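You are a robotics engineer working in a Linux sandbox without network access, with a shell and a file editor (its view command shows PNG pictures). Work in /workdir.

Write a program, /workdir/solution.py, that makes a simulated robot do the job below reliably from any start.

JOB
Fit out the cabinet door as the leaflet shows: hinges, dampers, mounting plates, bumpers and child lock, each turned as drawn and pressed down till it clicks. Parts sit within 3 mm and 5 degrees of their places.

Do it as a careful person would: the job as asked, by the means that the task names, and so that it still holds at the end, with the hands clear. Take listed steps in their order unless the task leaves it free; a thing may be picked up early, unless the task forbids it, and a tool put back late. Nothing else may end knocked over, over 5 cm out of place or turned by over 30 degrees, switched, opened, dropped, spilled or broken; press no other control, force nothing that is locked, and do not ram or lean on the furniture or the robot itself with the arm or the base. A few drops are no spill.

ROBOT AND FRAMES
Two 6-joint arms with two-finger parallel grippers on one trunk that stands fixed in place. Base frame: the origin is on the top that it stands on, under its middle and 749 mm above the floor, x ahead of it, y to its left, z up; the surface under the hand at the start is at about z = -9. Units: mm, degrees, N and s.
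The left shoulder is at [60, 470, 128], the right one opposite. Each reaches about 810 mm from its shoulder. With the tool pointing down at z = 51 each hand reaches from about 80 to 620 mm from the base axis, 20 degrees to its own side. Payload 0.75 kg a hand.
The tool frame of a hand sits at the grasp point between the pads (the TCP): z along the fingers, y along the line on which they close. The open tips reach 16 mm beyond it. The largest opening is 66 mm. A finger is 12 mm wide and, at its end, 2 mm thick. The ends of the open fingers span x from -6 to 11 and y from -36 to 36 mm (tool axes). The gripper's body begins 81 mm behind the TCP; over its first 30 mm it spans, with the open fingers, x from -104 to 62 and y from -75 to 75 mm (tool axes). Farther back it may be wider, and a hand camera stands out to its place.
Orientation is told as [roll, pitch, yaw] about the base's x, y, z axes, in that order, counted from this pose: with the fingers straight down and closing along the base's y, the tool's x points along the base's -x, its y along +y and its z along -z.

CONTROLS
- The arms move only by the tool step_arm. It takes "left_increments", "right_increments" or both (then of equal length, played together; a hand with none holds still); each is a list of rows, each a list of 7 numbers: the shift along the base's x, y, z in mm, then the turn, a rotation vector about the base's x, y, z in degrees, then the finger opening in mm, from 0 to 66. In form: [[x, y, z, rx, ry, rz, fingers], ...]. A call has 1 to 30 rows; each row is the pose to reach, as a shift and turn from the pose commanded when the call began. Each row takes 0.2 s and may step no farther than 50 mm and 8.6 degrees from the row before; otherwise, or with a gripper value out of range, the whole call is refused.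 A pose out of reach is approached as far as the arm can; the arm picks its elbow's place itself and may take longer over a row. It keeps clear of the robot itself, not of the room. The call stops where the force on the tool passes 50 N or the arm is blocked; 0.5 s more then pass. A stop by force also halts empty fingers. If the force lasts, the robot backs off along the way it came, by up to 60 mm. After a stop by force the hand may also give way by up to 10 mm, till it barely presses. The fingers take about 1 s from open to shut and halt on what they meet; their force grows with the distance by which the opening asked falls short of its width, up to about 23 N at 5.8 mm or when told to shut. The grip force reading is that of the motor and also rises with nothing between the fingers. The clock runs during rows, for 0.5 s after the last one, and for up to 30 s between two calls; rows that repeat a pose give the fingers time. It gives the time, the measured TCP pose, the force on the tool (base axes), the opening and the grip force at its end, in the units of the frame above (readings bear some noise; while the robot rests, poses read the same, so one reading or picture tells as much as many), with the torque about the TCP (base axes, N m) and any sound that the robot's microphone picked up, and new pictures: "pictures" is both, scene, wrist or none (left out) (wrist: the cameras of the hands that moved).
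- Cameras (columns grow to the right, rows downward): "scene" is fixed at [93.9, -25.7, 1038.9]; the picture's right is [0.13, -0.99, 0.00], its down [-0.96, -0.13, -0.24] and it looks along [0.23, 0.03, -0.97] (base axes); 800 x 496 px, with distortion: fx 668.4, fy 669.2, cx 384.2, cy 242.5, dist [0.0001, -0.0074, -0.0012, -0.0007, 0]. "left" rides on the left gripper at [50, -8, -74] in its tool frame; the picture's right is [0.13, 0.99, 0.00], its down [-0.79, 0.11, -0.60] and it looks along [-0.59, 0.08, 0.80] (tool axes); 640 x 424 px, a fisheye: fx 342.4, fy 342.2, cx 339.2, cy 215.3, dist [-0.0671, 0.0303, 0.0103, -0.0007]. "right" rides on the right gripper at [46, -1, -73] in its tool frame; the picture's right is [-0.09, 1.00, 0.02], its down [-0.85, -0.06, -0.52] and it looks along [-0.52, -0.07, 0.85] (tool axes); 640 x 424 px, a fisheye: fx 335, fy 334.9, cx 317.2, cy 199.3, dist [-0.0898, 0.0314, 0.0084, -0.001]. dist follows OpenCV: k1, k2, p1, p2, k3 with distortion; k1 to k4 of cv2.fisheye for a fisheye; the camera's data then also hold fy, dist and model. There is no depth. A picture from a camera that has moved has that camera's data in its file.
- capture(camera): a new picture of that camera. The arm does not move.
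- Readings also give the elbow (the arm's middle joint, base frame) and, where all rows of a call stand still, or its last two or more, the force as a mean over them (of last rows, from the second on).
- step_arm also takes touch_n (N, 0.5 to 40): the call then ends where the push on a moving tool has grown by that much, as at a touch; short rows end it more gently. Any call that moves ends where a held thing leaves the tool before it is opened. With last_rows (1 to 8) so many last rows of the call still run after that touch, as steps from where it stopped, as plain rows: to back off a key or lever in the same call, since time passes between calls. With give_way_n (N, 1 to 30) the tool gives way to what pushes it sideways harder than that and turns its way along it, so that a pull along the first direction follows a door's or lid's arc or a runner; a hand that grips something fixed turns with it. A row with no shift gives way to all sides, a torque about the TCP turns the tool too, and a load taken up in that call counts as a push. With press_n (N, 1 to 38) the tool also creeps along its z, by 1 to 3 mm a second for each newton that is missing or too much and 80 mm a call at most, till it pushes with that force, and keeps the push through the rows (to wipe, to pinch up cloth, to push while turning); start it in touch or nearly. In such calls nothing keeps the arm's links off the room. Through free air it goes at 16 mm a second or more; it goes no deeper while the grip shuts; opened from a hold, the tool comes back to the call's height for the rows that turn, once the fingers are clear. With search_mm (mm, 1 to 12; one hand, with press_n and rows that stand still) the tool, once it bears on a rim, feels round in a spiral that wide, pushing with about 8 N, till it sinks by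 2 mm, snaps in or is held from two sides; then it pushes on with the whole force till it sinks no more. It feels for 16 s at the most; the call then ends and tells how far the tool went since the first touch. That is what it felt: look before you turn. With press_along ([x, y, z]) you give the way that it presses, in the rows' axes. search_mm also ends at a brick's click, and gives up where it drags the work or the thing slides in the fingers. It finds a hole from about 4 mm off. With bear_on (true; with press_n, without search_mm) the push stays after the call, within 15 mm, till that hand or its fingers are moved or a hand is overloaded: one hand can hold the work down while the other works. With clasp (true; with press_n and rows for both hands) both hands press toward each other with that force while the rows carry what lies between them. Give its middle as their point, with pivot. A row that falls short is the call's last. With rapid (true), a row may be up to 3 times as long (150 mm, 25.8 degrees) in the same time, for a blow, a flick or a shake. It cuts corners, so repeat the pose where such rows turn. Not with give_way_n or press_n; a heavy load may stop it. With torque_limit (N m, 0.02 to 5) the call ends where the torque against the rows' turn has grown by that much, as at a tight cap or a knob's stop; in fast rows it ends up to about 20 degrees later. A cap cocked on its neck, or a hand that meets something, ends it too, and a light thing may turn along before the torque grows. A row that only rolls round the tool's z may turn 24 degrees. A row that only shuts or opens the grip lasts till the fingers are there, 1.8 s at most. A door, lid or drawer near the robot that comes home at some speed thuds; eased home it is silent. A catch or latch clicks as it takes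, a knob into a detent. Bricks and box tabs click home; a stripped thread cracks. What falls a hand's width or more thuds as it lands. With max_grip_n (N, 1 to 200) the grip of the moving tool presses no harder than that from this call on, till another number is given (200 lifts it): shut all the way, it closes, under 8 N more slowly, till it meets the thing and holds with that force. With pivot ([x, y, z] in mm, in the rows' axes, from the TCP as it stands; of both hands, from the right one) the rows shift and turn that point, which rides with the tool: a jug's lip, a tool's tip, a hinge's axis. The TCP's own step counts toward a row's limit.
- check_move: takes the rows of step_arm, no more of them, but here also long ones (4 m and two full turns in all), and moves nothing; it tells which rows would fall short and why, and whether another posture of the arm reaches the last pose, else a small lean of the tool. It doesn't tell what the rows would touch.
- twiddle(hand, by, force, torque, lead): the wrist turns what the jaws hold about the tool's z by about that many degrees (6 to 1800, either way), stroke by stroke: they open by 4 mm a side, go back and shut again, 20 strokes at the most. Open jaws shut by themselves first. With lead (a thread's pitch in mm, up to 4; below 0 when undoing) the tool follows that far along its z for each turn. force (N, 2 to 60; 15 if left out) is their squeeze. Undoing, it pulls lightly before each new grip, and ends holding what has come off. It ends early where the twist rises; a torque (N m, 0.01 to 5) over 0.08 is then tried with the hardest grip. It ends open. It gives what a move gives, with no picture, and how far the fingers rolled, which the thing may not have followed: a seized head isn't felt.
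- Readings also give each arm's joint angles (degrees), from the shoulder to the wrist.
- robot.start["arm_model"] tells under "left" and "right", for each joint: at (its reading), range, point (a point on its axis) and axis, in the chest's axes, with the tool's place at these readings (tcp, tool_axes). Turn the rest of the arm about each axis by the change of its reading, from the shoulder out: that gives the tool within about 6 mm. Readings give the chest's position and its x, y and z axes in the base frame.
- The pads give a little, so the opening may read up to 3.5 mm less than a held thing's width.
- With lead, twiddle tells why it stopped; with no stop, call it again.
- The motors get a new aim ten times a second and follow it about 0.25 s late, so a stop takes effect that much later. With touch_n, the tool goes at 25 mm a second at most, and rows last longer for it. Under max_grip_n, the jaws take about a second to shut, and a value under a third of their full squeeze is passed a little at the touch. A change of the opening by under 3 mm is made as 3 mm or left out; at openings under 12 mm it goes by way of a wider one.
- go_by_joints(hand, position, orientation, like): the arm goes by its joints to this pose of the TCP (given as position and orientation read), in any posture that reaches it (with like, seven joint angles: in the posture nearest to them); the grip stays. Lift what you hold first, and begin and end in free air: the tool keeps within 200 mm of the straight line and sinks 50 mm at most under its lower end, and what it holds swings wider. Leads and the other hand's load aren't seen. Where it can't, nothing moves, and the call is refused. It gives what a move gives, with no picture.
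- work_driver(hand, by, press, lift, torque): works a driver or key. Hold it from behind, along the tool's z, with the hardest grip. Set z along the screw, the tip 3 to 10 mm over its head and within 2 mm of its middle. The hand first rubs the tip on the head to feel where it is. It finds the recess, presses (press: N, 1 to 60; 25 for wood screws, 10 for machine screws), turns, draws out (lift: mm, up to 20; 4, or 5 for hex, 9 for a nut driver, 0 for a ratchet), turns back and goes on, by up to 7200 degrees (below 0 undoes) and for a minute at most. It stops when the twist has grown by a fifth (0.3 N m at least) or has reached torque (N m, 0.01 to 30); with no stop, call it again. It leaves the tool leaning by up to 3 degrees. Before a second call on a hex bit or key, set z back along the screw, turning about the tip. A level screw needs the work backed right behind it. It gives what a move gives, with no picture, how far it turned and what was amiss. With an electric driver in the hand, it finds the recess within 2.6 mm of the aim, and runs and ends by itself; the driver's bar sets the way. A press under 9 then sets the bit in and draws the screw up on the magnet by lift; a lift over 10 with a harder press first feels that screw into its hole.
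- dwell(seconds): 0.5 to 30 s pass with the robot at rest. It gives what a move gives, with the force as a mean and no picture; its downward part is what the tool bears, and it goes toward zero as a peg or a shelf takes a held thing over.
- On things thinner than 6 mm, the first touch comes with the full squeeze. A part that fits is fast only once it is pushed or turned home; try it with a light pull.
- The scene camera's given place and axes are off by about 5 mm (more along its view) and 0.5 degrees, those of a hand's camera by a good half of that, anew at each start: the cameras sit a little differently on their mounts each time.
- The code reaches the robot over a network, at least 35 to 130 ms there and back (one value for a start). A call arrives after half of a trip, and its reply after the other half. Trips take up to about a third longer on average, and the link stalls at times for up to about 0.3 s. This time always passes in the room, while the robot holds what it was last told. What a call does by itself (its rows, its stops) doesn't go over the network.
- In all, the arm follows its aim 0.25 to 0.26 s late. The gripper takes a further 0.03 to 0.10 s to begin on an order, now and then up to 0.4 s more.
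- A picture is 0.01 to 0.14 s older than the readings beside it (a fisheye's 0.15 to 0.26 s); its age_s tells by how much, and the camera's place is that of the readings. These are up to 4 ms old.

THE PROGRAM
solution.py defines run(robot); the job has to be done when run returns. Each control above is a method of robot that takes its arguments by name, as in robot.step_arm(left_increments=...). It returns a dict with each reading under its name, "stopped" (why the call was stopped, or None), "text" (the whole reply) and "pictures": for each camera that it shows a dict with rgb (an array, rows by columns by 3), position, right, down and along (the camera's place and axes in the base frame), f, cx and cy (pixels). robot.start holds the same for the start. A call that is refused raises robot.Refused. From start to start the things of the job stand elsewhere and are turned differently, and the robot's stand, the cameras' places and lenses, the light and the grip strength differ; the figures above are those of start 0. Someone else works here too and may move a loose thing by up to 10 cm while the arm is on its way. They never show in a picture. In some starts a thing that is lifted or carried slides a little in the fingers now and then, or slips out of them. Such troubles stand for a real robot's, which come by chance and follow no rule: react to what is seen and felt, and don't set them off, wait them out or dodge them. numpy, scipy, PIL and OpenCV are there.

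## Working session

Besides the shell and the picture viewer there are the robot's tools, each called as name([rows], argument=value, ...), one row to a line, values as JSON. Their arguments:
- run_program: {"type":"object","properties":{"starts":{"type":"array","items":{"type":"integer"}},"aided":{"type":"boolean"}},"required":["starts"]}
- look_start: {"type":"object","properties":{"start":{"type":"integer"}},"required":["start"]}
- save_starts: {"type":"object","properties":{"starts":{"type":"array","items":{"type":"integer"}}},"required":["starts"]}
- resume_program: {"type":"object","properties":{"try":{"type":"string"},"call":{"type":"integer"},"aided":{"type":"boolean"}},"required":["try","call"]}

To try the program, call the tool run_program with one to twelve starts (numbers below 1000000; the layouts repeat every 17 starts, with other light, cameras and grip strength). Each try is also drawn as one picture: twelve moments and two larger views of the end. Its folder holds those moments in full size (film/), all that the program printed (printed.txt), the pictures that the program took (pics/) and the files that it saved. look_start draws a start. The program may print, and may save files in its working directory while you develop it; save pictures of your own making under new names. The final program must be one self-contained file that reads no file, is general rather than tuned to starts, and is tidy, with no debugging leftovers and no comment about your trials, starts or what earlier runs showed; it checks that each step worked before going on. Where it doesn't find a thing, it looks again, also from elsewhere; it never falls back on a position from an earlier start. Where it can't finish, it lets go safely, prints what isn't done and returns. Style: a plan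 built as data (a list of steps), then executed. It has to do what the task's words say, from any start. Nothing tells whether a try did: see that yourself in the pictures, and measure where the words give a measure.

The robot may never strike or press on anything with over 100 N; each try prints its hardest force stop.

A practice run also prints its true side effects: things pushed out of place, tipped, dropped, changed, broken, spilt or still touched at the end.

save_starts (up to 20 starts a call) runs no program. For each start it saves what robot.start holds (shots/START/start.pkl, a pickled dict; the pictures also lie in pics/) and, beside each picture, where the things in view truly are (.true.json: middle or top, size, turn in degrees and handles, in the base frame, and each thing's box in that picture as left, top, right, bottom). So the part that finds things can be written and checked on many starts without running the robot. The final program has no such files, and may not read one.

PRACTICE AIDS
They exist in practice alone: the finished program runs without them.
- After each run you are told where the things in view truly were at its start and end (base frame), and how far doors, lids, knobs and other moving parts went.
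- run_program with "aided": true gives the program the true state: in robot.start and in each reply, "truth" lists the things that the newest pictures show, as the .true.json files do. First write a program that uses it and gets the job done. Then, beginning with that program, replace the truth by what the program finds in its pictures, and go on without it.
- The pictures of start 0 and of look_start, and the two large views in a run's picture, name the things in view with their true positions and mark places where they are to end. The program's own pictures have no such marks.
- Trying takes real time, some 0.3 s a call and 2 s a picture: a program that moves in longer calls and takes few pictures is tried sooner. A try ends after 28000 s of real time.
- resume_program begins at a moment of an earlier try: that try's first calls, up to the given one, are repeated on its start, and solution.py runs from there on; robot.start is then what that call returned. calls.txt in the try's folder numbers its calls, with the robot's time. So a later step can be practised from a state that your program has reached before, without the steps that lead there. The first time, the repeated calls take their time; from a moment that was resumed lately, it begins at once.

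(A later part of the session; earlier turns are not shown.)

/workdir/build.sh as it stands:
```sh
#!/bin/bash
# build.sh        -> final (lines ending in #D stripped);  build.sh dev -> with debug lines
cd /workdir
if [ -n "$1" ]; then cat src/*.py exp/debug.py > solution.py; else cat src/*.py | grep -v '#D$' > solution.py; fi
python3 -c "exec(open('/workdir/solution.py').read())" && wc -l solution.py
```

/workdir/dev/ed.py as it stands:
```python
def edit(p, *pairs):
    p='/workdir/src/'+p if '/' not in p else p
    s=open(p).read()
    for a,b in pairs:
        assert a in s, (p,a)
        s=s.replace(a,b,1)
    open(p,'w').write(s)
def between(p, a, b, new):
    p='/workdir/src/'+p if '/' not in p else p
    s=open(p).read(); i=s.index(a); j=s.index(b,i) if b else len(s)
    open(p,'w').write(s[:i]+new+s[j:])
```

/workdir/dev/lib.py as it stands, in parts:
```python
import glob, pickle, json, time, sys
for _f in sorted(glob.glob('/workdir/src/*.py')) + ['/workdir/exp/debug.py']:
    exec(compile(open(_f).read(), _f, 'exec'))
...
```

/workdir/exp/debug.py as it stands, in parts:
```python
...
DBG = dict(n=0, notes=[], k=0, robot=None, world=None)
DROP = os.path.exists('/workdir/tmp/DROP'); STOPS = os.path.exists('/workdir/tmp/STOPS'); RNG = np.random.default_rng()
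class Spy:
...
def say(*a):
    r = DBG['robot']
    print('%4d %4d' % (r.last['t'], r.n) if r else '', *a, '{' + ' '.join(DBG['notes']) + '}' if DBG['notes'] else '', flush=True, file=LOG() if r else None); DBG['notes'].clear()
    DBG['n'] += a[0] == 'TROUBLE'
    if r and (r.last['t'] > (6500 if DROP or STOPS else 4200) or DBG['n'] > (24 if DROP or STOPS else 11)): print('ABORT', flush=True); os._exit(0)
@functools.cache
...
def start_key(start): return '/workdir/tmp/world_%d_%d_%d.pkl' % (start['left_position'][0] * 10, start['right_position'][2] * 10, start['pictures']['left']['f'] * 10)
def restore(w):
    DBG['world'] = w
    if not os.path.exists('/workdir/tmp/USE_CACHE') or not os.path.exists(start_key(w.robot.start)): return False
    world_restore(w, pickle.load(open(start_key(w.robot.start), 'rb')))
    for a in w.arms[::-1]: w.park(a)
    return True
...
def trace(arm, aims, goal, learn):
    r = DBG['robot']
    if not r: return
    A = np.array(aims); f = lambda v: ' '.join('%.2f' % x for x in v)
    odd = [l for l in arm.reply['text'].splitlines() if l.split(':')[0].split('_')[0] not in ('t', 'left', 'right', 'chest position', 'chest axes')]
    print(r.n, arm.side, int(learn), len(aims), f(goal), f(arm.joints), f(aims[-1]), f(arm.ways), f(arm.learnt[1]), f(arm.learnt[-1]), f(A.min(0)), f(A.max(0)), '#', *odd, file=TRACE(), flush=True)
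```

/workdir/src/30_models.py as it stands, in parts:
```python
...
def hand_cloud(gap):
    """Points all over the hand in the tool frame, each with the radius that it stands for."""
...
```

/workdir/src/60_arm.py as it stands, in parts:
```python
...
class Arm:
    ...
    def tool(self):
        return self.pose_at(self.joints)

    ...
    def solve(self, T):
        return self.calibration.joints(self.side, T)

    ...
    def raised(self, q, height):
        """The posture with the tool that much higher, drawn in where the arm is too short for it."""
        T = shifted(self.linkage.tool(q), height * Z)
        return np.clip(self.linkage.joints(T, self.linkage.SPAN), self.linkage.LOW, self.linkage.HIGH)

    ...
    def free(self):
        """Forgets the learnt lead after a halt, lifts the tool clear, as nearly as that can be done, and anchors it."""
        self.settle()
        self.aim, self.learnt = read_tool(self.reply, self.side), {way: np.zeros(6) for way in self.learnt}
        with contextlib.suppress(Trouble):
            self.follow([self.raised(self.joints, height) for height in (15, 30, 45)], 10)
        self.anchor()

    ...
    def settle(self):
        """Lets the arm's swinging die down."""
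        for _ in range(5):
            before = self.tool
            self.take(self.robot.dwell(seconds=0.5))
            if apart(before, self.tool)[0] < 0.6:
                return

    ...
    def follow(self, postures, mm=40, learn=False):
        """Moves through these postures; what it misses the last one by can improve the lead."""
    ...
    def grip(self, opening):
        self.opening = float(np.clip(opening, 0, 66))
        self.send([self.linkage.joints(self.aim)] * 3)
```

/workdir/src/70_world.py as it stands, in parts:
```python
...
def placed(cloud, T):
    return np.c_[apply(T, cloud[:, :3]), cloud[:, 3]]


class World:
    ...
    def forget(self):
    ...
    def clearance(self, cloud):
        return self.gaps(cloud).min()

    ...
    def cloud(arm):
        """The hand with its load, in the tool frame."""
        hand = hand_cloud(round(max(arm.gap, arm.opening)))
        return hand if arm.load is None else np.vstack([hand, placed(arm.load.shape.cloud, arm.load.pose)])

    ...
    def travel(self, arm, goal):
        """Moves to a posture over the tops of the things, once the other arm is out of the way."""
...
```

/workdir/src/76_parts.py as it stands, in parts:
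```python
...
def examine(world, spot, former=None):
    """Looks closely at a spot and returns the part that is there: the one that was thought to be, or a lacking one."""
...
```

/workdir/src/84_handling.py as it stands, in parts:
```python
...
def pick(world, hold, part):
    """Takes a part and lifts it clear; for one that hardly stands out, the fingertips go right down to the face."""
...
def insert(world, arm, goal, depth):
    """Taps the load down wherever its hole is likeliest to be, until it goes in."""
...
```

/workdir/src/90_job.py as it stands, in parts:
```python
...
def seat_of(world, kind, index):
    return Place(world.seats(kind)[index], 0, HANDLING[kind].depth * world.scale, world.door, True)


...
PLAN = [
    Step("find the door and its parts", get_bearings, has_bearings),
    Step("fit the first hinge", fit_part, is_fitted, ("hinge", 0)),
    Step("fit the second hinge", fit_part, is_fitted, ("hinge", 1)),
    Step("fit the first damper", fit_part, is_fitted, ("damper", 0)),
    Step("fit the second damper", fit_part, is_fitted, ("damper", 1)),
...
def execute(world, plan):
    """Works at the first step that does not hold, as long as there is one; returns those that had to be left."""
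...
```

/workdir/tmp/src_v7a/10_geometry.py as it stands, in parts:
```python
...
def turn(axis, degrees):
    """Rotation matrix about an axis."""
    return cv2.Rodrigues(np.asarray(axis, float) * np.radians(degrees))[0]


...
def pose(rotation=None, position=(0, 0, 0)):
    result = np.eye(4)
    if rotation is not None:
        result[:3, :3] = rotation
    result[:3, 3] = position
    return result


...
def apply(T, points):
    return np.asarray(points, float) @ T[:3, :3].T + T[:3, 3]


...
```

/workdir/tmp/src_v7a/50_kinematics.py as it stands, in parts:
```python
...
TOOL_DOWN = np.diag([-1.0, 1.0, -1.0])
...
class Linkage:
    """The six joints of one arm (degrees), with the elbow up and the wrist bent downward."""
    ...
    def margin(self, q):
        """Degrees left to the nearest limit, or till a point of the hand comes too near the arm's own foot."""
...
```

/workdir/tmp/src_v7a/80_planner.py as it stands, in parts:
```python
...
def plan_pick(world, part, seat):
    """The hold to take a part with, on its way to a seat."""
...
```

```bash
cd /workdir && grep -B5 -A6 "does not get" runs/051_start1011/log.txt | cut -c1-220; echo; grep -B3 -A8 "not where" runs/051_start1000/log.txt | cut -c1-220
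```

```text
 366  238 load 0.52/28  gap 18.7 {d 0.85/87 0.4 still 0.52/28}
 375  246   gauge [ 0.7  1.5 -0.4] sight -1.00 [6.4 6.  9.7] 
 383  254   tap [0. 0.] [ 0.2  0.8 -5.9] [-0.1 -0.   0.1] [3.6 2.3 1.9] 
 385  256   down [0.6 0.8 1.5] [-3.6 -2.1  0.5] clicks 0 {0:3.9(-0.5,-0.1) 0:1.5(-0.5,-0.1)}
 410  273 examine [477. -27.  46.] hinge 4 1 0.60/114/142 up [0. 0. 1.] off [-0.   0.7 -0.9  0.5  0.1 -0.2] {d 0.84/459 0.5 l 0.86/29 0.9 r 0.84/76 0.7}
 424  279 TROUBLE the right arm stopped: it does not get where it should {d 0.88/36 1.0 r 0.93/40 0.6 m11}
 448  294 examine [477. -28.  45.] hinge 4 1 0.58/106/141 up [-0.  0.  1.] off [ 0.3 -0.2  0.2  0.1  0.1 -0.3] {m24 d 0.84/438 0.6 l 0.86/29 0.6 r 0.83/74 0.3}
 463  306 press right tilt 19 [ 0.3 -1.1 -0.2] [3.7 4.5 9.1] clicks 1 {d 0.89/74 0.4 r 0.95/27 0.8 d 0.90/74 0.6 r 0.95/24 0.2 <heard: snap> 2:-0.2}
 466  308 ===== fit the second hinge 
 488  322 examine [402. 369.  48.] hinge 4 1 0.61/137/178 up [-0. -0.  1.] off [ 0.   0.1  0.1 -0.1  0.2  0.4] {d 0.72/165 0.9 l 0.88/259 0.5 r 0.69/28 1.8}
 488  322 plan L19 (399,368)up+0+0+1 t0 o7 c0.1 > SEAT t0 o7 c0.5 
 498  328 pick 0.57/30 [-0.2  0.1 -0.  -0.1 -0.2  0.1] {d 0.90/27 1.3 l 0.93/43 0.5 d 0.94/22 0.3 l 0.93/38 0.4}
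--
1609 1079   shut [ 0.4 -0.6  0.1 -0.1  0.  -0.1] [ 3.2 -1.5  5.1] gap 51.1/51.7 
1614 1083 load 0.67/55 [-0.3 -0.6 -0.2 -0.2 -0.1 -0.5] gap 51.1 {still 0.46/18}
1614 1083 release R~52  > (366,62)up+0+1+0 t20^ o7 c2.0 | L49 t49v o7 c1.8 > SEAT t40^ o7 c1.5 
1627 1087 load 0.64/49  gap 51.1 {d 0.80/101 1.5 l 0.88/37 0.4 r 0.88/28 0.4 still 0.64/49}
1630 1090 load 0.64/50  gap 51.1 {d 0.73/82 0.7 still 0.64/50}
1632 1091 TROUBLE the right arm stopped: it does not get where it should {m13}
1637 1096 load 0.62/46  gap 51.1 {m31 still 0.62/46}
1637 1096 release R~52  > (366,62)up+0+1+0 t20^ o7 c2.7 | L49 t49v o7 c1.8 > SEAT t40^ o7 c1.5 
1642 1100 load 0.64/49  gap 51.1 {d 0.77/95 0.8 l 0.88/39 0.2 r 0.88/26 0.1 still 0.64/49}
1645 1103 load 0.63/48  gap 51.1 {d 0.76/88 1.3 still 0.63/48}
1652 1110   down [ 1.4  0.8 -0.4] [ 3.3 10.7  9.2] clicks 0 {m9}
1684 1128 examine [382.  71.  24.] lock 4 1 0.61/127/145 up [-0.  1. -0.] off [-0.3  0.3  0.   1.1 -0.2 -0.2] {d 0.80/512 0.7 l 0.79/80 1.1 r 0.77/73 0.9}

 705  478 press left tilt 0 [-0.9  0.1 -0.4] [-3.   4.1 22. ] clicks 1 {d 0.84/85 0.5 r 0.62/15 0.6 l 0.81/55 0.5 2:1.2 6:1.0 10:0.9 14:0.8 18:0.8 <heard: snap> 22:-0.4(-0.7,0.7)}
 709  480 ===== fit the first damper 
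 742  497 examine [ 235. -112.   13.] damper 4 2 0.00/0/0 up [0. 0. 1.] off [  0.    1.8   5.9 -80.8 160.8   1.1] {d 0.84/367 0.6 r 0.80/268 0.3}
 742  497 TROUBLE the damper is not where it was 
 857  592 lacking [] {d 0.84/787 r 0.85/470 l 0.85/455}
 883  605 examine [177. -92.  12.] damper 4 1 0.55/48/70 up [-0. -0. -1.] off [-0.3  0.2 -0.2  1.3  0.7  0.7] {d 0.86/371 0.2 r 0.73/161 0.6}
 883  605 plan R24 (177,-93)up+0+0-1 t37^ o7 c3.4 > (236,-237)up+0-1+0 t50v o7 c1.9 | R24 t50v o7 c2.0 > SEAT t40^ o7 c1.5 
 894  612 pick 0.56/14 [ 0.2 -0.  -0.   0.7  0.3  1. ] {d 0.88/112 0.9 r 0.95/39 1.1 d 0.89/71 1.0 r 0.91/27 0.2}
 901  619   at [ 0.2  1.2 -0.5 -0.1  0.1  0.2] [1.2 0.8 2.3] 
 902  620   shut [ 0.3  1.  -0.1 -0.1  0.2  0. ] [1.2 1.4 3.6] gap 23.1/24.0 
 905  623 load 0.54/14 [ 0.6  0.3 -1.2  0.6 -2.  -0.3] gap 23.1 {still 0.40/4}
 905  623 release R24  > (238,-226)up+0-1+0 t51v o7 c2.1 | R24 t50v o7 c1.9 > SEAT t40^ o7 c1.5 
```

```bash
cd /workdir && export OMP_NUM_THREADS=1 OPENBLAS_NUM_THREADS=1; cat > dev/t3.py <<'EOF'
import sys, numpy as np
sys.path.insert(0,'/workdir/dev')
from lib import *
np.set_printoptions(precision=2, suppress=True, linewidth=200, sign=' ', floatmode='fixed')
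def rows(run):
    for l in open(f'/workdir/runs/{run}/trace.txt'):
        a,odd=l.split('#',1); a=a.split(); v=np.array(a[4:],float).reshape(-1,6)
        L=Linkage(a[1]); yield dict(n=int(a[0]),side=a[1],learn=int(a[2]),k=int(a[3]),goal=v[0],got=v[1],aim=v[2],ways=v[3],lp=v[4],lm=v[5],odd=odd.strip(),miss=(L.tool(v[1])-L.tool(v[0]))[:3,3])
if __name__=='__main__':
    R=list(rows(sys.argv[1]))
    for a,b in zip(sys.argv[2::2],sys.argv[3::2]):
        for r in R:
            if int(a)<=r['n']<=int(b): print(r['n'],r['side'][0],r['learn'],r['k'],r['goal'].round().astype(int),'err',r['got']-r['goal'],'lead',(r['aim']-r['goal'])[:3],''.join('+' if x>0 else '-' for x in r['ways']),r['miss'].round().astype(int),r['odd'][:30])
        print()
EOF
python dev/t3.py 051_start1011 272 284 1086 1110; cd dev; python pv.py 051_start1000 222 176 68 45 1000 1600
```

```text
275 r 0 37 [ 46  50  30   2  89  89] err [-0.03 -0.79  1.07  0.23 -0.66 -0.53] lead [ 0.27 -2.56 -0.04] +-++-- [-1  0  3] right joints allow a turn abou
278 r 1 4 [ 46  50  33   2  87  89] err [ 0.04 -0.45  0.97  0.06 -0.72 -0.28] lead [ 0.28 -0.77 -0.04] +++--+ [-1  0  0] right joints allow a turn abou
279 r 1 2 [ 46  49  34   2  86  89] err [-0.02 -0.18  2.41  0.07 -1.63  0.06] lead [-0.30 -0.60 -0.20] -++--+ [ -1  -1 -11] right joints allow a turn abou
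281 r 0 10 [ 46  50  27   3  93  89] err [-0.24  1.32 -6.77 -0.01  2.75  0.09] lead [-0.24 -2.26 -0.93] ----++ [  5   2  23] right joints allow a turn abou
283 r 0 12 [  49   24   84    0   36  133] err [-0.21  0.14 -0.55  0.26  0.34 -0.45] lead [ 0.24 -0.45 -0.22] +++--+ [ 2  0  2] right joints allow a turn abou

1088 r 0 9 [  66   52   41  -16   76 -119] err [-0.09 -0.07  0.48 -0.17 -0.49  0.01] lead [-0.43 -0.50 -0.10] -++--+ [ 1 -1 -2] right joints allow a turn abou
1091 r 1 3 [  66   53   42  -16   75 -118] err [ 0.23  0.18  1.94 -0.02 -1.09  0.34] lead [ 0.56 -0.50 -0.10] ++++-+ [ -4  -2 -13] right joints allow a turn abou
1093 r 0 10 [  67   52   36  -16   82 -120] err [ 0.26 -0.52 -4.41 -0.13  1.84 -0.36] lead [ 0.24 -2.30 -0.96] +--++- [  1   7  30] right joints allow a turn abou
1097 r 0 3 [  66   51   27  -16   91 -123] err [ 0.10  0.68 -1.61  0.11  0.72 -0.23] lead [-0.24 -2.28 -0.94] ---++- [-1  2  2] right joints allow a turn abou
1101 r 0 9 [  66   52   41  -16   76 -119] err [ 0.03  0.05  0.20 -0.03 -0.20 -0.10] lead [-0.24 -0.60 -0.21] -++--+ [ 0  0 -2] right joints allow a turn abou
1104 r 1 3 [  66   52   42  -16   75 -118] err [ 0.03  0.02 -0.34 -0.03  0.26 -0.23] lead [-0.24 -2.31 -0.21] --+--+ [ 0  0  2] right joints allow a turn abou
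1105 r 1 4 [  66   53   42  -16   74 -118] err [ 0.00  0.08  1.35 -0.06 -0.55  0.03] lead [-0.25 -0.61 -0.08] -++--+ [-1 -3 -8] right joints allow a turn abou
1106 r 1 2 [  66   53   43  -16   74 -118] err [ 0.03  0.19 -0.12 -0.03  0.03 -0.06] lead [-0.25 -0.64 -0.95] -+---+ [ 0  0 -1] right joints allow a turn abou
```

View /workdir/tmp/m.png

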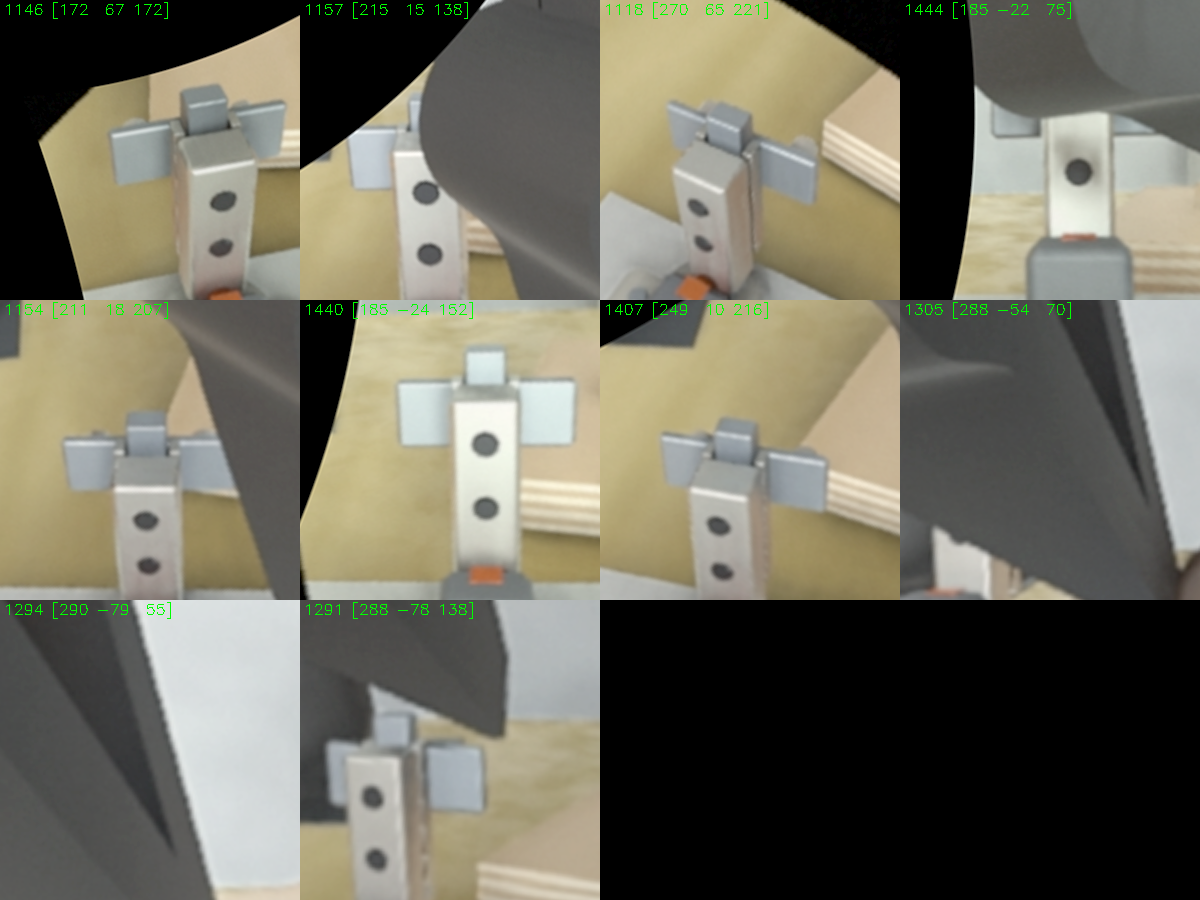

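```bash
cd /workdir && python - <<'EOF'
import sys; sys.path.insert(0,'dev')
from ed import *
edit('/workdir/exp/debug.py',
("DROP = os.path.exists('/workdir/tmp/DROP');","SCRAMBLE = os.path.exists('/workdir/tmp/SCRAMBLE'); DROP = os.path.exists('/workdir/tmp/DROP');"),
("(6500 if DROP or STOPS else 4200) or DBG['n'] > (24 if DROP or STOPS else 11)","(6500 if DROP or STOPS else 5200 if SCRAMBLE else 4200) or DBG['n'] > (24 if DROP or STOPS or SCRAMBLE else 11)"),
("""def restore(w):
    DBG['world'] = w
""","""def scramble(w):
    execute(w, PLAN[:1]); U = RNG.uniform
    for kind in ('bumper', 'damper', 'lock', 'hinge'):
        for part in [p for p in w.parts if p.kind == kind]:
            if kind in ('hinge', 'lock') and RNG.random() < .35: continue
            try:
                for a in w.arms:
                    if a.halted: a.free()
                    if a.load: a.load = None; a.grip(66)
                part = examine(w, part.centre, part)
                if not part: continue
                hold = plan_pick(w, part, seat_of(w, kind, 0)); pick(w, hold, part); arm = hold.arm
                board = min((s for s in w.slabs.values() if s.kind != 'door'), key=lambda s: np.linalg.norm(s.centre - arm.linkage.shoulder))
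                for _ in range(500):
                    T = pose(turn(Z, U(0, 360)) @ turn(X, U(10, 55)) @ turn(Z, U(0, 360)) @ TOOL_DOWN, apply(board.pose, np.array([U(-105, 105), U(-115, 115), U(70, 125)])))
                    q = arm.solve(T)
                    if arm.linkage.margin(q) > 3 and w.clearance(np.vstack([placed(w.cloud(arm), T), placed(hand_cloud(66), T)])) > 12: break
                w.travel(arm, q); arm.load = None; arm.grip(66); arm.settle(); arm.follow([arm.raised(arm.joints, 50)])
                say('scattered', kind, T[:3, 3].round())
            except Trouble as e: say('scatter failed', e)
    for a in w.arms:
        if a.halted: a.free()
        a.load = None
    DBG['n'] = 0; w.forget(); say('SCATTERED')
def restore(w):
    DBG['world'] = w
    if SCRAMBLE: return scramble(w)
"""))
EOF
touch tmp/SCRAMBLE; ./build.sh dev; python -c "import solution"
```

```text
2497 solution.py
```

run_program(starts=[1004,1005,1007,1009,1013,1014], aided=true)

```text
start 1004: the program ran to its end; ended at 2792 s after 1769 calls; force stops 0; side effects: none; picture: runs/052_start1004/film.png
truly, at the start (base frame, mm): bored cabinet door middle [333.0, 44.0, 3.0], turned 173.0 degrees; cup hinge middle [366.0, 329.0, 42.0], turned -98.0 degrees; cup hinge middle [374.0, -216.0, 42.0], turned -103.0 degrees; hinge damper middle [421.0, 306.0, 3.0], turned -108.0 degrees; hinge damper middle [318.0, -155.0, 21.0], turned -130.0 degrees; mounting plate middle [321.0, 375.0, 41.0], turned 80.0 degrees; mounting plate middle [304.0, -220.0, 41.0], turned 84.0 degrees; door bumper middle [277.0, 446.0, 1.0], turned 73.0 degrees; door bumper middle [412.0, -108.0, 0.0], turned -175.0 degrees; child lock middle [169.0, -227.0, 6.0],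 turned 51.0 degrees; second hinge board middle [313.0, -202.0, 10.0], turned -103.0 degrees; first hinge board middle [303.0, 338.0, 10.0], turned -98.0 degrees; door leaflet middle [605.0, 39.0, 123.0], turned -93.0 degrees
truly, at the end (base frame, mm): bored cabinet door middle [330.0, 45.0, 3.0], turned 172.0 degrees; cup hinge middle [402.0, -54.0, 39.0], turned 172.0 degrees; cup hinge middle [234.0, -32.0, 39.0], turned 172.0 degrees; hinge damper middle [403.0, -44.0, 20.0], turned 172.0 degrees; hinge damper middle [235.0, -22.0, 20.0], turned 171.0 degrees; mounting plate middle [231.0, -55.0, 59.0], turned 174.0 degrees; mounting plate middle [399.0, -78.0, 59.0], turned 172.0 degrees; door bumper middle [219.0, 153.0, 14.0], turned 54.0 degrees; door bumper middle [466.0, 120.0, 14.0], turned 118.0 degrees; child lock middle [340.0, 124.0, 27.0], turned 172.0 degrees; first hinge board middle [303.0, 339.0, 10.0], turned -98.0 degrees; second hinge board middle [312.0, -202.0, 10.0], turned -103.0 degrees
The door is fitted out.

start 1005: the program ran to its end; ended at 2837 s after 1841 calls; force stops 0; side effects: none; picture: runs/052_start1005/film.png
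truly, at the start (base frame, mm): bored cabinet door middle [273.0, -39.0, 1.0], turned 86.0 degrees; cup hinge middle [378.0, 245.0, 43.0], turned -102.0 degrees; cup hinge middle [356.0, -301.0, 43.0], turned -91.0 degrees; hinge damper middle [254.0, 146.0, 1.0], turned 90.0 degrees; hinge damper middle [418.0, -267.0, 1.0], turned 97.0 degrees; mounting plate middle [315.0, 315.0, 41.0], turned -107.0 degrees; mounting plate middle [300.0, -338.0, 41.0], turned 91.0 degrees; door bumper middle [227.0, 225.0, 15.0], turned 117.0 degrees; door bumper middle [213.0, -247.0, 15.0], turned 149.0 degrees; child lock middle [211.0, -338.0, 30.0], turned -91.0 degrees; first hinge board middle [312.0, 259.0, 9.0], turned -102.0 degrees; second hinge board middle [288.0, -299.0, 9.0], turned -91.0 degrees; door leaflet middle [557.0, -181.0, 115.0], turned -96.0 degrees
truly, at the end (base frame, mm): bored cabinet door middle [273.0, -39.0, 1.0], turned 86.0 degrees; cup hinge middle [185.0, 60.0, 40.0], turned 86.0 degrees; cup hinge middle [171.0, -123.0, 40.0], turned 85.0 degrees; hinge damper middle [196.0, 59.0, 20.0], turned 85.0 degrees; hinge damper middle [182.0, -123.0, 20.0], turned 86.0 degrees; mounting plate middle [160.0, 62.0, 61.0], turned 86.0 degrees; mounting plate middle [145.0, -121.0, 61.0], turned 86.0 degrees; door bumper middle [362.0, -180.0, 12.0], turned 147.0 degrees; door bumper middle [383.0, 87.0, 12.0], turned -24.0 degrees; child lock middle [359.0, -45.0, 27.0], turned 85.0 degrees; second hinge board middle [287.0, -299.0, 9.0], turned -91.0 degrees; first hinge board middle [312.0, 259.0, 9.0], turned -102.0 degrees; door leaflet middle [557.0, -181.0, 115.0], turned -96.0 degrees
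The door is fitted out.

start 1007: the program ran to its end; ended at 5237 s after 3071 calls; force stops 0; side effects: none; picture: runs/052_start1007/film.png
truly, at the start (base frame, mm): bored cabinet door middle [320.0, 14.0, 4.0], turned -88.0 degrees; cup hinge middle [337.0, 267.0, 44.0], turned -90.0 degrees; cup hinge middle [379.0, -280.0, 44.0], turned -90.0 degrees; hinge damper middle [365.0, 409.0, 2.0], turned -174.0 degrees; hinge damper middle [367.0, -178.0, 4.0], turned 177.0 degrees; mounting plate middle [283.0, 317.0, 42.0], turned 93.0 degrees; mounting plate middle [299.0, -339.0, 42.0], turned 73.0 degrees; door bumper middle [199.0, 220.0, 17.0], turned -66.0 degrees; door bumper middle [241.0, -232.0, 17.0], turned -24.0 degrees; child lock middle [325.0, -408.0, 6.0], turned 24.0 degrees; second hinge board middle [314.0, -280.0, 11.0], turned -90.0 degrees; first hinge board middle [272.0, 268.0, 11.0], turned -90.0 degrees
truly, at the end (base frame, mm): bored cabinet door middle [320.0, 14.0, 4.0], turned -88.0 degrees; cup hinge middle [407.0, 105.0, 41.0], turned -88.0 degrees; cup hinge middle [414.0, -70.0, 41.0], turned -87.0 degrees; hinge damper middle [322.0, -6.0, 20.0], turned -61.0 degrees; hinge damper middle [-101.0, -211.0, 2.0], turned -18.0 degrees; mounting plate middle [283.0, 317.0, 42.0], turned 93.0 degrees; mounting plate middle [299.0, -339.0, 42.0], turned 74.0 degrees; door bumper middle [384.0, 254.0, 2.0], turned 84.0 degrees; door bumper middle [318.0, -386.0, 0.0], turned 8.0 degrees; child lock middle [325.0, -408.0, 6.0], turned 23.0 degrees; second hinge board middle [314.0, -281.0, 11.0], turned -90.0 degrees; first hinge board middle [271.0, 268.0, 11.0], turned -91.0 degrees
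fit the first damper: no damper is to be seen
fit the first damper: no damper is to be seen
fit the first damper: no damper is to be seen
fit the first damper: no damper is to be seen
fit the first damper: no damper is to be seen
fit the first damper: no damper is to be seen
fit the first damper: no damper is to be seen
fit the first damper: no damper is to be seen
ABORT

start 1009: the program ran to its end; ended at 3255 s after 2118 calls; force stops 0; side effects: none; picture: runs/052_start1009/film.png
truly, at the start (base frame, mm): bored cabinet door middle [350.0, 85.0, 4.0], turned -82.0 degrees; cup hinge middle [406.0, 355.0, 45.0], turned -85.0 degrees; cup hinge middle [453.0, -193.0, 45.0], turned -87.0 degrees; hinge damper middle [185.0, 239.0, 2.0], turned -85.0 degrees; hinge damper middle [246.0, -294.0, 7.0], turned -81.0 degrees; mounting plate middle [319.0, 408.0, 44.0], turned 72.0 degrees; mounting plate middle [396.0, -226.0, 44.0], turned 96.0 degrees; door bumper middle [362.0, 453.0, 0.0], turned 69.0 degrees; door bumper middle [410.0, -90.0, 0.0], turned 82.0 degrees; child lock middle [499.0, -277.0, 32.0], turned -123.0 degrees; second hinge board middle [386.0, -198.0, 11.0], turned -85.0 degrees; door leaflet middle [634.0, 9.0, 118.0], turned -85.0 degrees; first hinge board middle [338.0, 350.0, 11.0], turned -85.0 degrees
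truly, at the end (base frame, mm): bored cabinet door middle [350.0, 87.0, 4.0], turned -82.0 degrees; cup hinge middle [432.0, 190.0, 42.0], turned -82.0 degrees; cup hinge middle [456.0, 10.0, 42.0], turned -83.0 degrees; hinge damper middle [421.0, 188.0, 22.0], turned -82.0 degrees; hinge damper middle [446.0, 9.0, 22.0], turned -82.0 degrees; mounting plate middle [457.0, 193.0, 63.0], turned -83.0 degrees; mounting plate middle [482.0, 14.0, 63.0], turned -83.0 degrees; door bumper middle [234.0, 206.0, 15.0], turned -157.0 degrees; door bumper middle [271.0, -58.0, 15.0], turned 179.0 degrees; child lock middle [266.0, 76.0, 30.0], turned -82.0 degrees; first hinge board middle [338.0, 350.0, 11.0], turned -85.0 degrees; second hinge board middle [385.0, -200.0, 11.0], turned -85.0 degrees
fit the second bumper: the bumper does not go in
The door is fitted out.

start 1013: the program ran to its end; ended at 2724 s after 1434 calls; force stops 0; side effects: none; picture: runs/052_start1013/film.png
truly, at the start (base frame, mm): bored cabinet door middle [194.0, 27.0, 9.0], turned -97.0 degrees; cup hinge middle [350.0, 311.0, 48.0], turned -94.0 degrees; cup hinge middle [315.0, -230.0, 48.0], turned -92.0 degrees; hinge damper middle [400.0, 224.0, 9.0], turned -22.0 degrees; hinge damper middle [188.0, -330.0, 9.0], turned 171.0 degrees; mounting plate middle [296.0, 335.0, 47.0], turned 74.0 degrees; mounting plate middle [246.0, -288.0, 47.0], turned 104.0 degrees; door bumper middle [243.0, 412.0, 6.0], turned -14.0 degrees; door bumper middle [371.0, -283.0, 6.0], turned 24.0 degrees; child lock middle [179.0, -264.0, 36.0], turned -92.0 degrees; second hinge board middle [252.0, -228.0, 16.0], turned -92.0 degrees; first hinge board middle [286.0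, 314.0, 16.0], turned -93.0 degrees
truly, at the end (base frame, mm): bored cabinet door middle [194.0, 27.0, 9.0], turned -98.0 degrees; cup hinge middle [293.0, 100.0, 45.0], turned -98.0 degrees; cup hinge middle [271.0, -69.0, 45.0], turned -97.0 degrees; hinge damper middle [34.0, 353.0, 8.0], turned 165.0 degrees; hinge damper middle [303.0, -432.0, 9.0], turned -54.0 degrees; mounting plate middle [296.0, 335.0, 47.0], turned 74.0 degrees; mounting plate middle [245.0, -289.0, 47.0], turned 104.0 degrees; child lock middle [392.0, -431.0, 12.0], turned 177.0 degrees; first hinge board middle [286.0, 314.0, 16.0], turned -93.0 degrees; second hinge board middle [252.0, -229.0, 16.0], turned -92.0 degrees
fit the first hinge: the hinge has slid in the fingers
fit the first damper: there is no way to bring the damper to its seat
fit the first damper: there is no way to bring the damper to its seat
fit the first damper: there is no way to bring the damper to its seat
fit the first damper: there is no way to bring the damper to its seat
fit the first damper: there is no way to bring the damper to its seat
fit the first damper: there is no way to bring the damper to its seat
fit the first damper: there is no way to bring the damper to its seat
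fit the first damper: there is no way to bring the damper to its seat
fit the first damper: there is no way to bring the damper to its seat
fit the first damper: there is no way to bring the damper to its seat
fit the first damper: there is no way to bring the damper to its seat
fit the first damper: there is no way to bring the damper to its seat
fit the first damper: there is no way to bring the damper to its seat
fit the first damper: there is no way to bring the damper to its seat
fit the first damper: there is no way to bring the damper to its seat
Not done: fit the first damper; fit the second damper; fit the first mounting plate; fit the second mounting plate; fit the first bumper; fit the second bumper; fit the child lock

start 1014: the program ran to its end; ended at 2450 s after 1633 calls; force stops 0; side effects: none; picture: runs/052_start1014/film.png
truly, at the start (base frame, mm): bored cabinet door middle [292.0, 25.0, 2.0], turned -92.0 degrees; cup hinge middle [379.0, 305.0, 44.0], turned -97.0 degrees; cup hinge middle [349.0, -267.0, 44.0], turned -107.0 degrees; hinge damper middle [309.0, 445.0, 2.0], turned 18.0 degrees; hinge damper middle [161.0, -212.0, 2.0], turned -109.0 degrees; mounting plate middle [326.0, 337.0, 42.0], turned 93.0 degrees; mounting plate middle [279.0, -258.0, 42.0], turned 85.0 degrees; door bumper middle [229.0, 272.0, 16.0], turned 110.0 degrees; door bumper middle [229.0, -338.0, -2.0], turned -55.0 degrees; child lock middle [198.0, -264.0, 31.0], turned -107.0 degrees; first hinge board middle [311.0, 313.0, 10.0], turned -97.0 degrees; second hinge board middle [283.0, -247.0, 10.0], turned -107.0 degrees
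truly, at the end (base frame, mm): bored cabinet door middle [292.0, 25.0, 2.0], turned -92.0 degrees; cup hinge middle [391.0, 113.0, 41.0], turned -92.0 degrees; cup hinge middle [385.0, -71.0, 41.0], turned -93.0 degrees; hinge damper middle [380.0, 113.0, 20.0], turned -92.0 degrees; hinge damper middle [374.0, -70.0, 20.0], turned -91.0 degrees; mounting plate middle [417.0, 112.0, 62.0], turned -92.0 degrees; mounting plate middle [410.0, -72.0, 62.0], turned -93.0 degrees; door bumper middle [197.0, 163.0, 13.0], turned -111.0 degrees; door bumper middle [187.0, -107.0, 13.0], turned -88.0 degrees; child lock middle [205.0, 28.0, 28.0], turned -92.0 degrees; first hinge board middle [311.0, 314.0, 10.0], turned -97.0 degrees; second hinge board middle [283.0, -247.0, 10.0], turned -107.0 degrees
The door is fitted out.
```

```bash
cd /workdir; for s in 1004 1005 1007 1009 1013 1014; do echo "== $s"; grep -E "scatter|SCATTERED|lacking|TROUBLE" runs/052_start$s/log.txt | cut -c1-90 | awk '{$2="";print}' | sed 's/{.*//' | head -16 | tr '\n' ';'; echo; done; sed -n '/SCATTERED/,$p' runs/052_start1007/log.txt | grep -E "examine|=====|lacking" | cut -c1-110 | head -40
```

```text
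== 1004
303  lacking [];373  scattered bumper [258. 437. 117.];435  scattered bumper [ 268. -276. 68.];505  scattered damper [391. 232. 101.];562  scattered damper [249. -83. 65.];628  scattered hinge [383. 396. 102.];684  scattered hinge [ 308. -252. 112.];684  SCATTERED;1053  lacking [];
== 1005
288  lacking [];376  scattered bumper [ 362. -388. 64.];424  scattered bumper [ 325. -199. 96.];486  scattered damper [ 248. -287. 91.];556  scattered damper [241. 333. 66.];632  scattered hinge [ 349. -215. 109.];632  SCATTERED;1114  lacking ['damper'];1236  lacking [] ;
== 1007
291  lacking [];344  scattered bumper [ 285. -382. 109.] ;401  scattered bumper [383. 314. 103.];456  scattered damper [ 192. -251. 106.];523  scattered damper [199. 215. 92.];578  scattered hinge [ 202. -333. 95.];639  scattered hinge [198. 326. 98.];639  SCATTERED;1109  lacking ['damper'];1489  lacking ['damper'];2398  lacking ['damper'];2398  TROUBLE no damper is to be seen;2783  lacking ['damper'];2783  TROUBLE no damper is to be seen;3131  lacking ['damper'];3131  TROUBLE no damper is to be seen;
== 1009
316  lacking [];386  scattered bumper [ 382. -119. 85.];458  scattered bumper [236. 353. 81.];506  scattered damper [253. 356. 90.];568  scattered damper [ 334. -114. 112.];622  scattered hinge [ 474. -227. 116.];622  SCATTERED;1122  lacking ['bumper'];1294  lacking [];2943  TROUBLE the bumper does not go in;
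== 1013
346  lacking [];412  scattered bumper [ 252. -160. 113.];492  scattered bumper [238. 249. 109.];548  scattered damper [209. 230. 80.];612  scattered damper [ 288. -320. 115.];662  scattered lock [ 286. -334. 122.] ;732  scattered hinge [ 141. -129. 112.];793  scattered hinge [238. 415. 123.];793  SCATTERED;1372  lacking ['hinge', 'damper'];1781  lacking ['damper', 'bumper'];1962  lacking [];2023  TROUBLE the hinge has slid in the fingers;2314  TROUBLE there is no way to bring the damper to its seat;2342  TROUBLE there is no way to bring the damper to its seat;2368  TROUBLE there is no way to bring the damper to its seat;
== 1014
301  lacking [];367  scattered bumper [ 187. -251. 116.];424  scattered bumper [252. 284. 72.];476  scattered damper [363. 374. 105.];536  scattered damper [ 253. -334. 108.];590  scattered lock [ 276. -141. 103.];641  scattered hinge [ 250. -169. 111.];700  scattered hinge [272. 387. 112.];700  SCATTERED;1000  lacking [];
 639  405 ===== find the door and its parts 
 909  588 examine [380. 258.  -1.] bumper 4 2 0.56/22/26 up [-0. -0. -1.] {d 0.77/166 0.4 l 0.73/262 0.3}
 937  603 examine [ 310. -386.   -1.] bumper 4 2 0.60/18/22 up [-0.  1. -0.] {r 0.66/205 0.3}
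 968  618 examine [256. 382.  -1.] damper 4 2 0.34/0/1 up [ 0.1 -1.   0.2] {d 0.57/29 1.1 l 0.73/223 0.3}
 997  631 examine [314. 360.  -1.] damper 4 2 0.00/0/0 up [0. 0. 1.] {d 0.72/50 0.9 l 0.76/250 0.2}
1023  643 examine [454. 566.  -1.] damper 4 2 0.00/0/0 up [0. 0. 1.] {l 0.64/23 1.4}
1051  657 examine [406. 168.  -1.] damper 4 2 0.00/0/0 up [0. 0. 1.] {d 0.80/344 1.3 l 0.74/168 1.5}
1081  671 examine [264. 320.  23.] damper 4 2 0.00/0/0 up [0. 0. 1.] {d 0.72/125 0.7 r 0.54/10 1.1 l 0.74/301 
1109  684 examine [358. 360.  -1.] damper 4 2 0.00/0/0 up [0. 0. 1.] {d 0.67/38 0.7 l 0.76/234 0.3}
1109  684 lacking ['damper'] 
1109  684 ===== fit the first hinge 
1266  789 examine [330. 266.  23.] damper 4 2 0.00/0/0 up [0. 0. 1.] {d 0.84/882 r 0.74/362 l 0.81/386 d 0.80/
1303  806 examine [ 208. -398.   -1.] damper 4 2 0.37/2/2 up [ 0.1 -1.   0.2] {d 0.74/26 1.4 r 0.66/140 0.8}
1340  822 examine [170.  48.  -1.] damper 4 2 0.38/3/4 up [ 0. -0. -1.] {d 0.88/447 1.0 r 0.74/24 0.6 l 0.73/9
1371  836 examine [ 369. -282.   23.] damper 4 2 0.00/0/0 up [0. 0. 1.] {d 0.85/157 0.3 r 0.66/278 0.5}
1400  850 examine [ 330. -378.   -1.] damper 4 2 0.00/0/0 up [0. 0. 1.] {d 0.87/50 2.8 r 0.64/216 0.5}
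1439  868 examine [222. 366.  -1.] damper 4 2 0.35/0/0 up [ 0.9 -0.2 -0.5] {d 0.73/27 2.0 l 0.77/242 0.9}
1464  880 examine [382. 274.  -1.] damper 4 2 0.00/0/0 up [0. 0. 1.] {d 0.80/135 0.9 l 0.75/258 0.4}
1489  892 examine [400. 103.  20.] damper 4 2 0.00/0/0 up [0. 0. 1.] {d 0.86/637 1.1 r 0.73/28 2.2 l 0.66/91 0
1489  892 lacking ['damper'] 
1516  905 examine [267. 369.  16.] hinge 4 1 0.62/176/220 up [ 0.2 -1.   0.1] off [-0.3 -0.6 -0.4 -0.5  0.  -0
1603  959 examine [315.  -8.  30.] hinge 4 1 0.57/152/201 up [-0.  -1.   0.2] off [-0.6 -0.8 -0.3 -0.7 -1.9  0
1690 1022 examine [401. 103.  42.] hinge 4 1 0.57/94/131 up [-0.  0.  1.] off [-0.   0.  -0.5 -0.3 -0.3 -0.1] 
1718 1040 ===== fit the second hinge 
1755 1059 examine [ 226. -380.   14.] hinge 4 1 0.58/151/203 up [ 0.5 -0.9  0. ] off [ 2.1 -0.6 -0.1  0.1  0. 
1834 1109 examine [313.   1.  30.] hinge 4 1 0.55/130/182 up [-0.  -1.   0.2] off [-0.4 -0.3  0.6 -0.3  1.  -0
1915 1169 examine [407. -72.  42.] hinge 4 1 0.60/105/138 up [-0.  0.  1.] off [-0.3  0.1 -0.6  0.1  0.2  0.7]
1939 1187 ===== fit the first damper 
1967 1202 examine [165.  32.   3.] damper 4 1 0.55/50/74 up [ 0.  1. -0.] off [ 0.1  0.6 -0.1 -0.   0.2 -0.5] 
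2190 1356 examine [378. 196.  -1.] damper 4 2 0.00/0/0 up [0. 0. 1.] {d 0.83/704 r 0.67/290 l 0.75/353 d 0.79/
2230 1373 examine [ 300. -306.   23.] damper 4 2 0.00/0/0 up [0. 0. 1.] {d 0.84/103 0.6 r 0.57/192 0.3}
2255 1386 examine [ 392. -188.   -1.] damper 4 2 0.00/0/0 up [0. 0. 1.] {d 0.80/200 0.7 r 0.67/209 0.6}
2282 1400 examine [268. -74.  15.] damper 4 2 0.00/0/0 up [0. 0. 1.] {d 0.84/563 0.2 r 0.80/143 0.8 l 0.66/20 
2308 1414 examine [406. -72.  20.] damper 4 2 0.00/0/0 up [0. 0. 1.] {d 0.83/398 0.3 r 0.71/56 0.7}
2332 1426 examine [ 301. -234.   23.] damper 4 2 0.00/0/0 up [0. 0. 1.] {d 0.83/206 0.2 r 0.68/267 0.5}
2366 1441 examine [261. 218.  23.] damper 4 2 0.00/0/0 up [0. 0. 1.] {d 0.78/250 0.2 l 0.72/296 0.4}
2398 1457 examine [ 288. -188.   -1.] damper 4 2 0.00/0/0 up [0. 0. 1.] {d 0.86/272 0.1 r 0.72/252 0.2}
2398 1457 lacking ['damper'] 
2574 1577 examine [510. 362.  -1.] damper 4 2 0.00/0/0 up [0. 0. 1.] {d 0.82/697 r 0.71/330 l 0.79/406 d 0.43/
2602 1590 examine [296. 360.  -1.] damper 4 2 0.00/0/0 up [0. 0. 1.] {d 0.57/39 1.3 l 0.76/280 0.6}
```

View /workdir/runs/052_start1013/film.png

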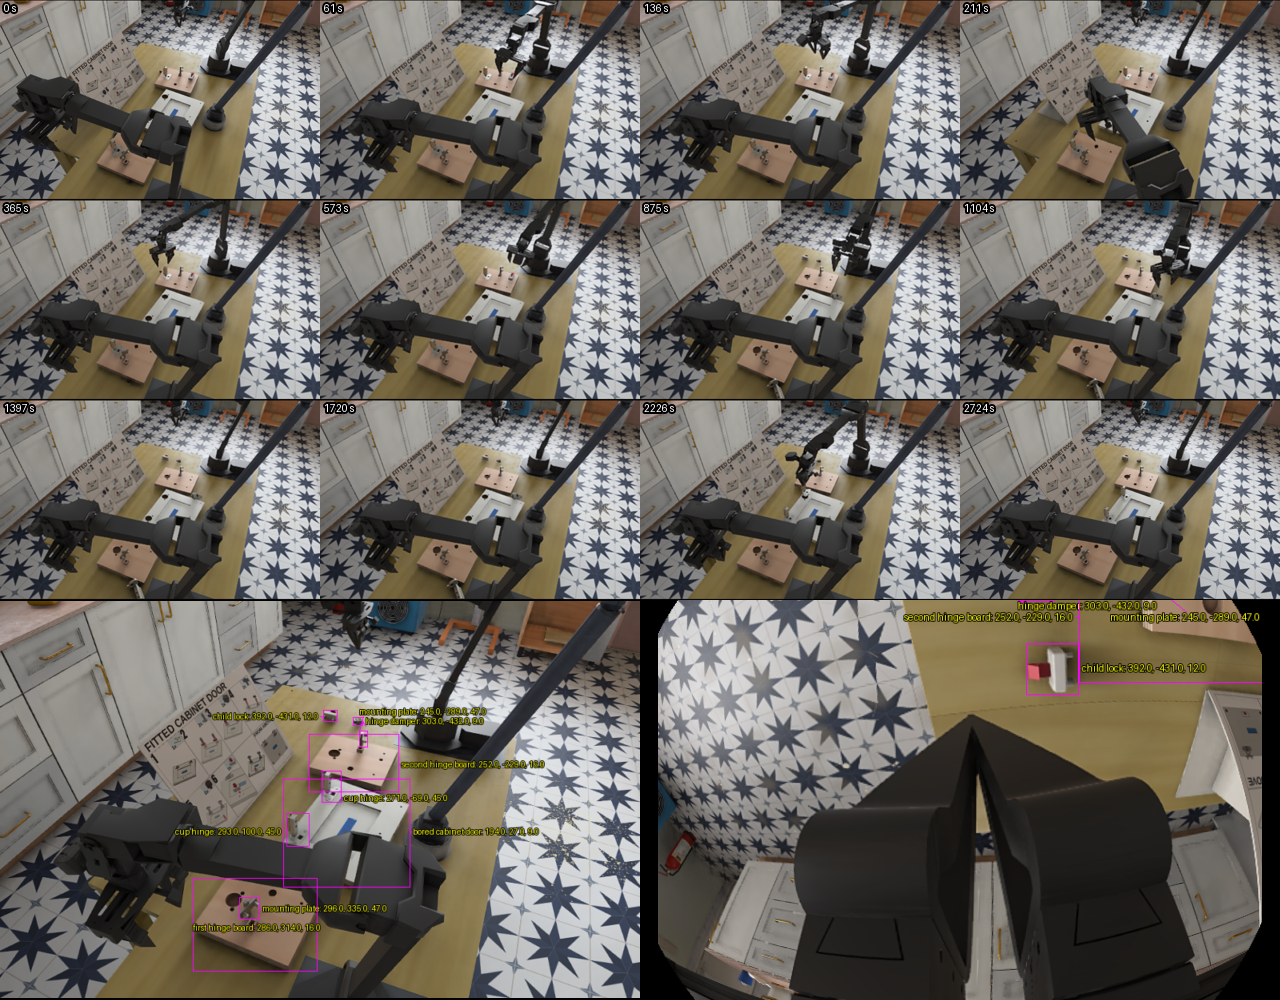

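```bash
cd /workdir && rm -f tmp/SCRAMBLE tmp/DROP tmp/STOPS tmp/USE_CACHE; ./build.sh && cp solution.py tmp/final_v10.py && diff tmp/final_v9.py solution.py; python -c "import solution"; grep -nE "#D|\bsay\(|\bnote\(|\bkeep\(|open\(|pickle|truth" solution.py; sed -n 1,32p solution.py
```

```text
2353 solution.py
1514a1515,1524
> def burial(world, cloud):
>     """How deep each point lies inside the things; a hole may be undercut out to the square around it."""
>     depths = [world.table - cloud[:, 2]]
>     for thing in world.things:
>         local = apply(inverse(thing.pose), cloud[:, :3])
>         beyond = [(abs(local - hole.centre) - np.ptp(hole.points, axis=0) / 2).max(1) for hole in thing.shape.holes]
>         depths.append(np.min([-thing.gaps(cloud), *beyond], axis=0))
>     return np.max(depths, axis=0)
> 
> 
1517,1519c1527,1529
<     gaps = world.gaps(placed(shape.cloud, T))
<     cores = np.array([(*solid.centre, 0) for solid in shape.solids])
<     return gaps.min() < 2.5 and np.mean(gaps < -2) < 0.08 and np.mean(world.gaps(placed(cores, T)) < -0.5) < 0.3 + 0.4 / len(cores)
---
>     centres = np.array([(*solid.centre, 0) for solid in shape.solids])
>     edges, cores = (burial(world, placed(cloud, T)) for cloud in (shape.cloud, centres))
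>     return edges.max() > -2.5 and np.mean(edges > 2) < 0.08 and np.mean(cores > 0.5) < 0.3 + 0.4 / len(cores)
import collections
import contextlib
import copy
import functools
import itertools
from dataclasses import dataclass, field, replace
from typing import Callable

import cv2
import numpy as np
from scipy.spatial import ConvexHull
from scipy.spatial.transform import Rotation

# ---------------------------------------------------------------- geometry

X, Y, Z = np.eye(3)
LEVEL = X + Y


def unit(v):
    return v / np.maximum(np.linalg.norm(v, axis=-1, keepdims=True), 1e-12)


def turn(axis, degrees):
    """Rotation matrix about an axis."""
    return cv2.Rodrigues(np.asarray(axis, float) * np.radians(degrees))[0]


def rotvec(rotation):
    """Rotation vector, in radians."""
    return Rotation.from_matrix(rotation).as_rotvec()
```

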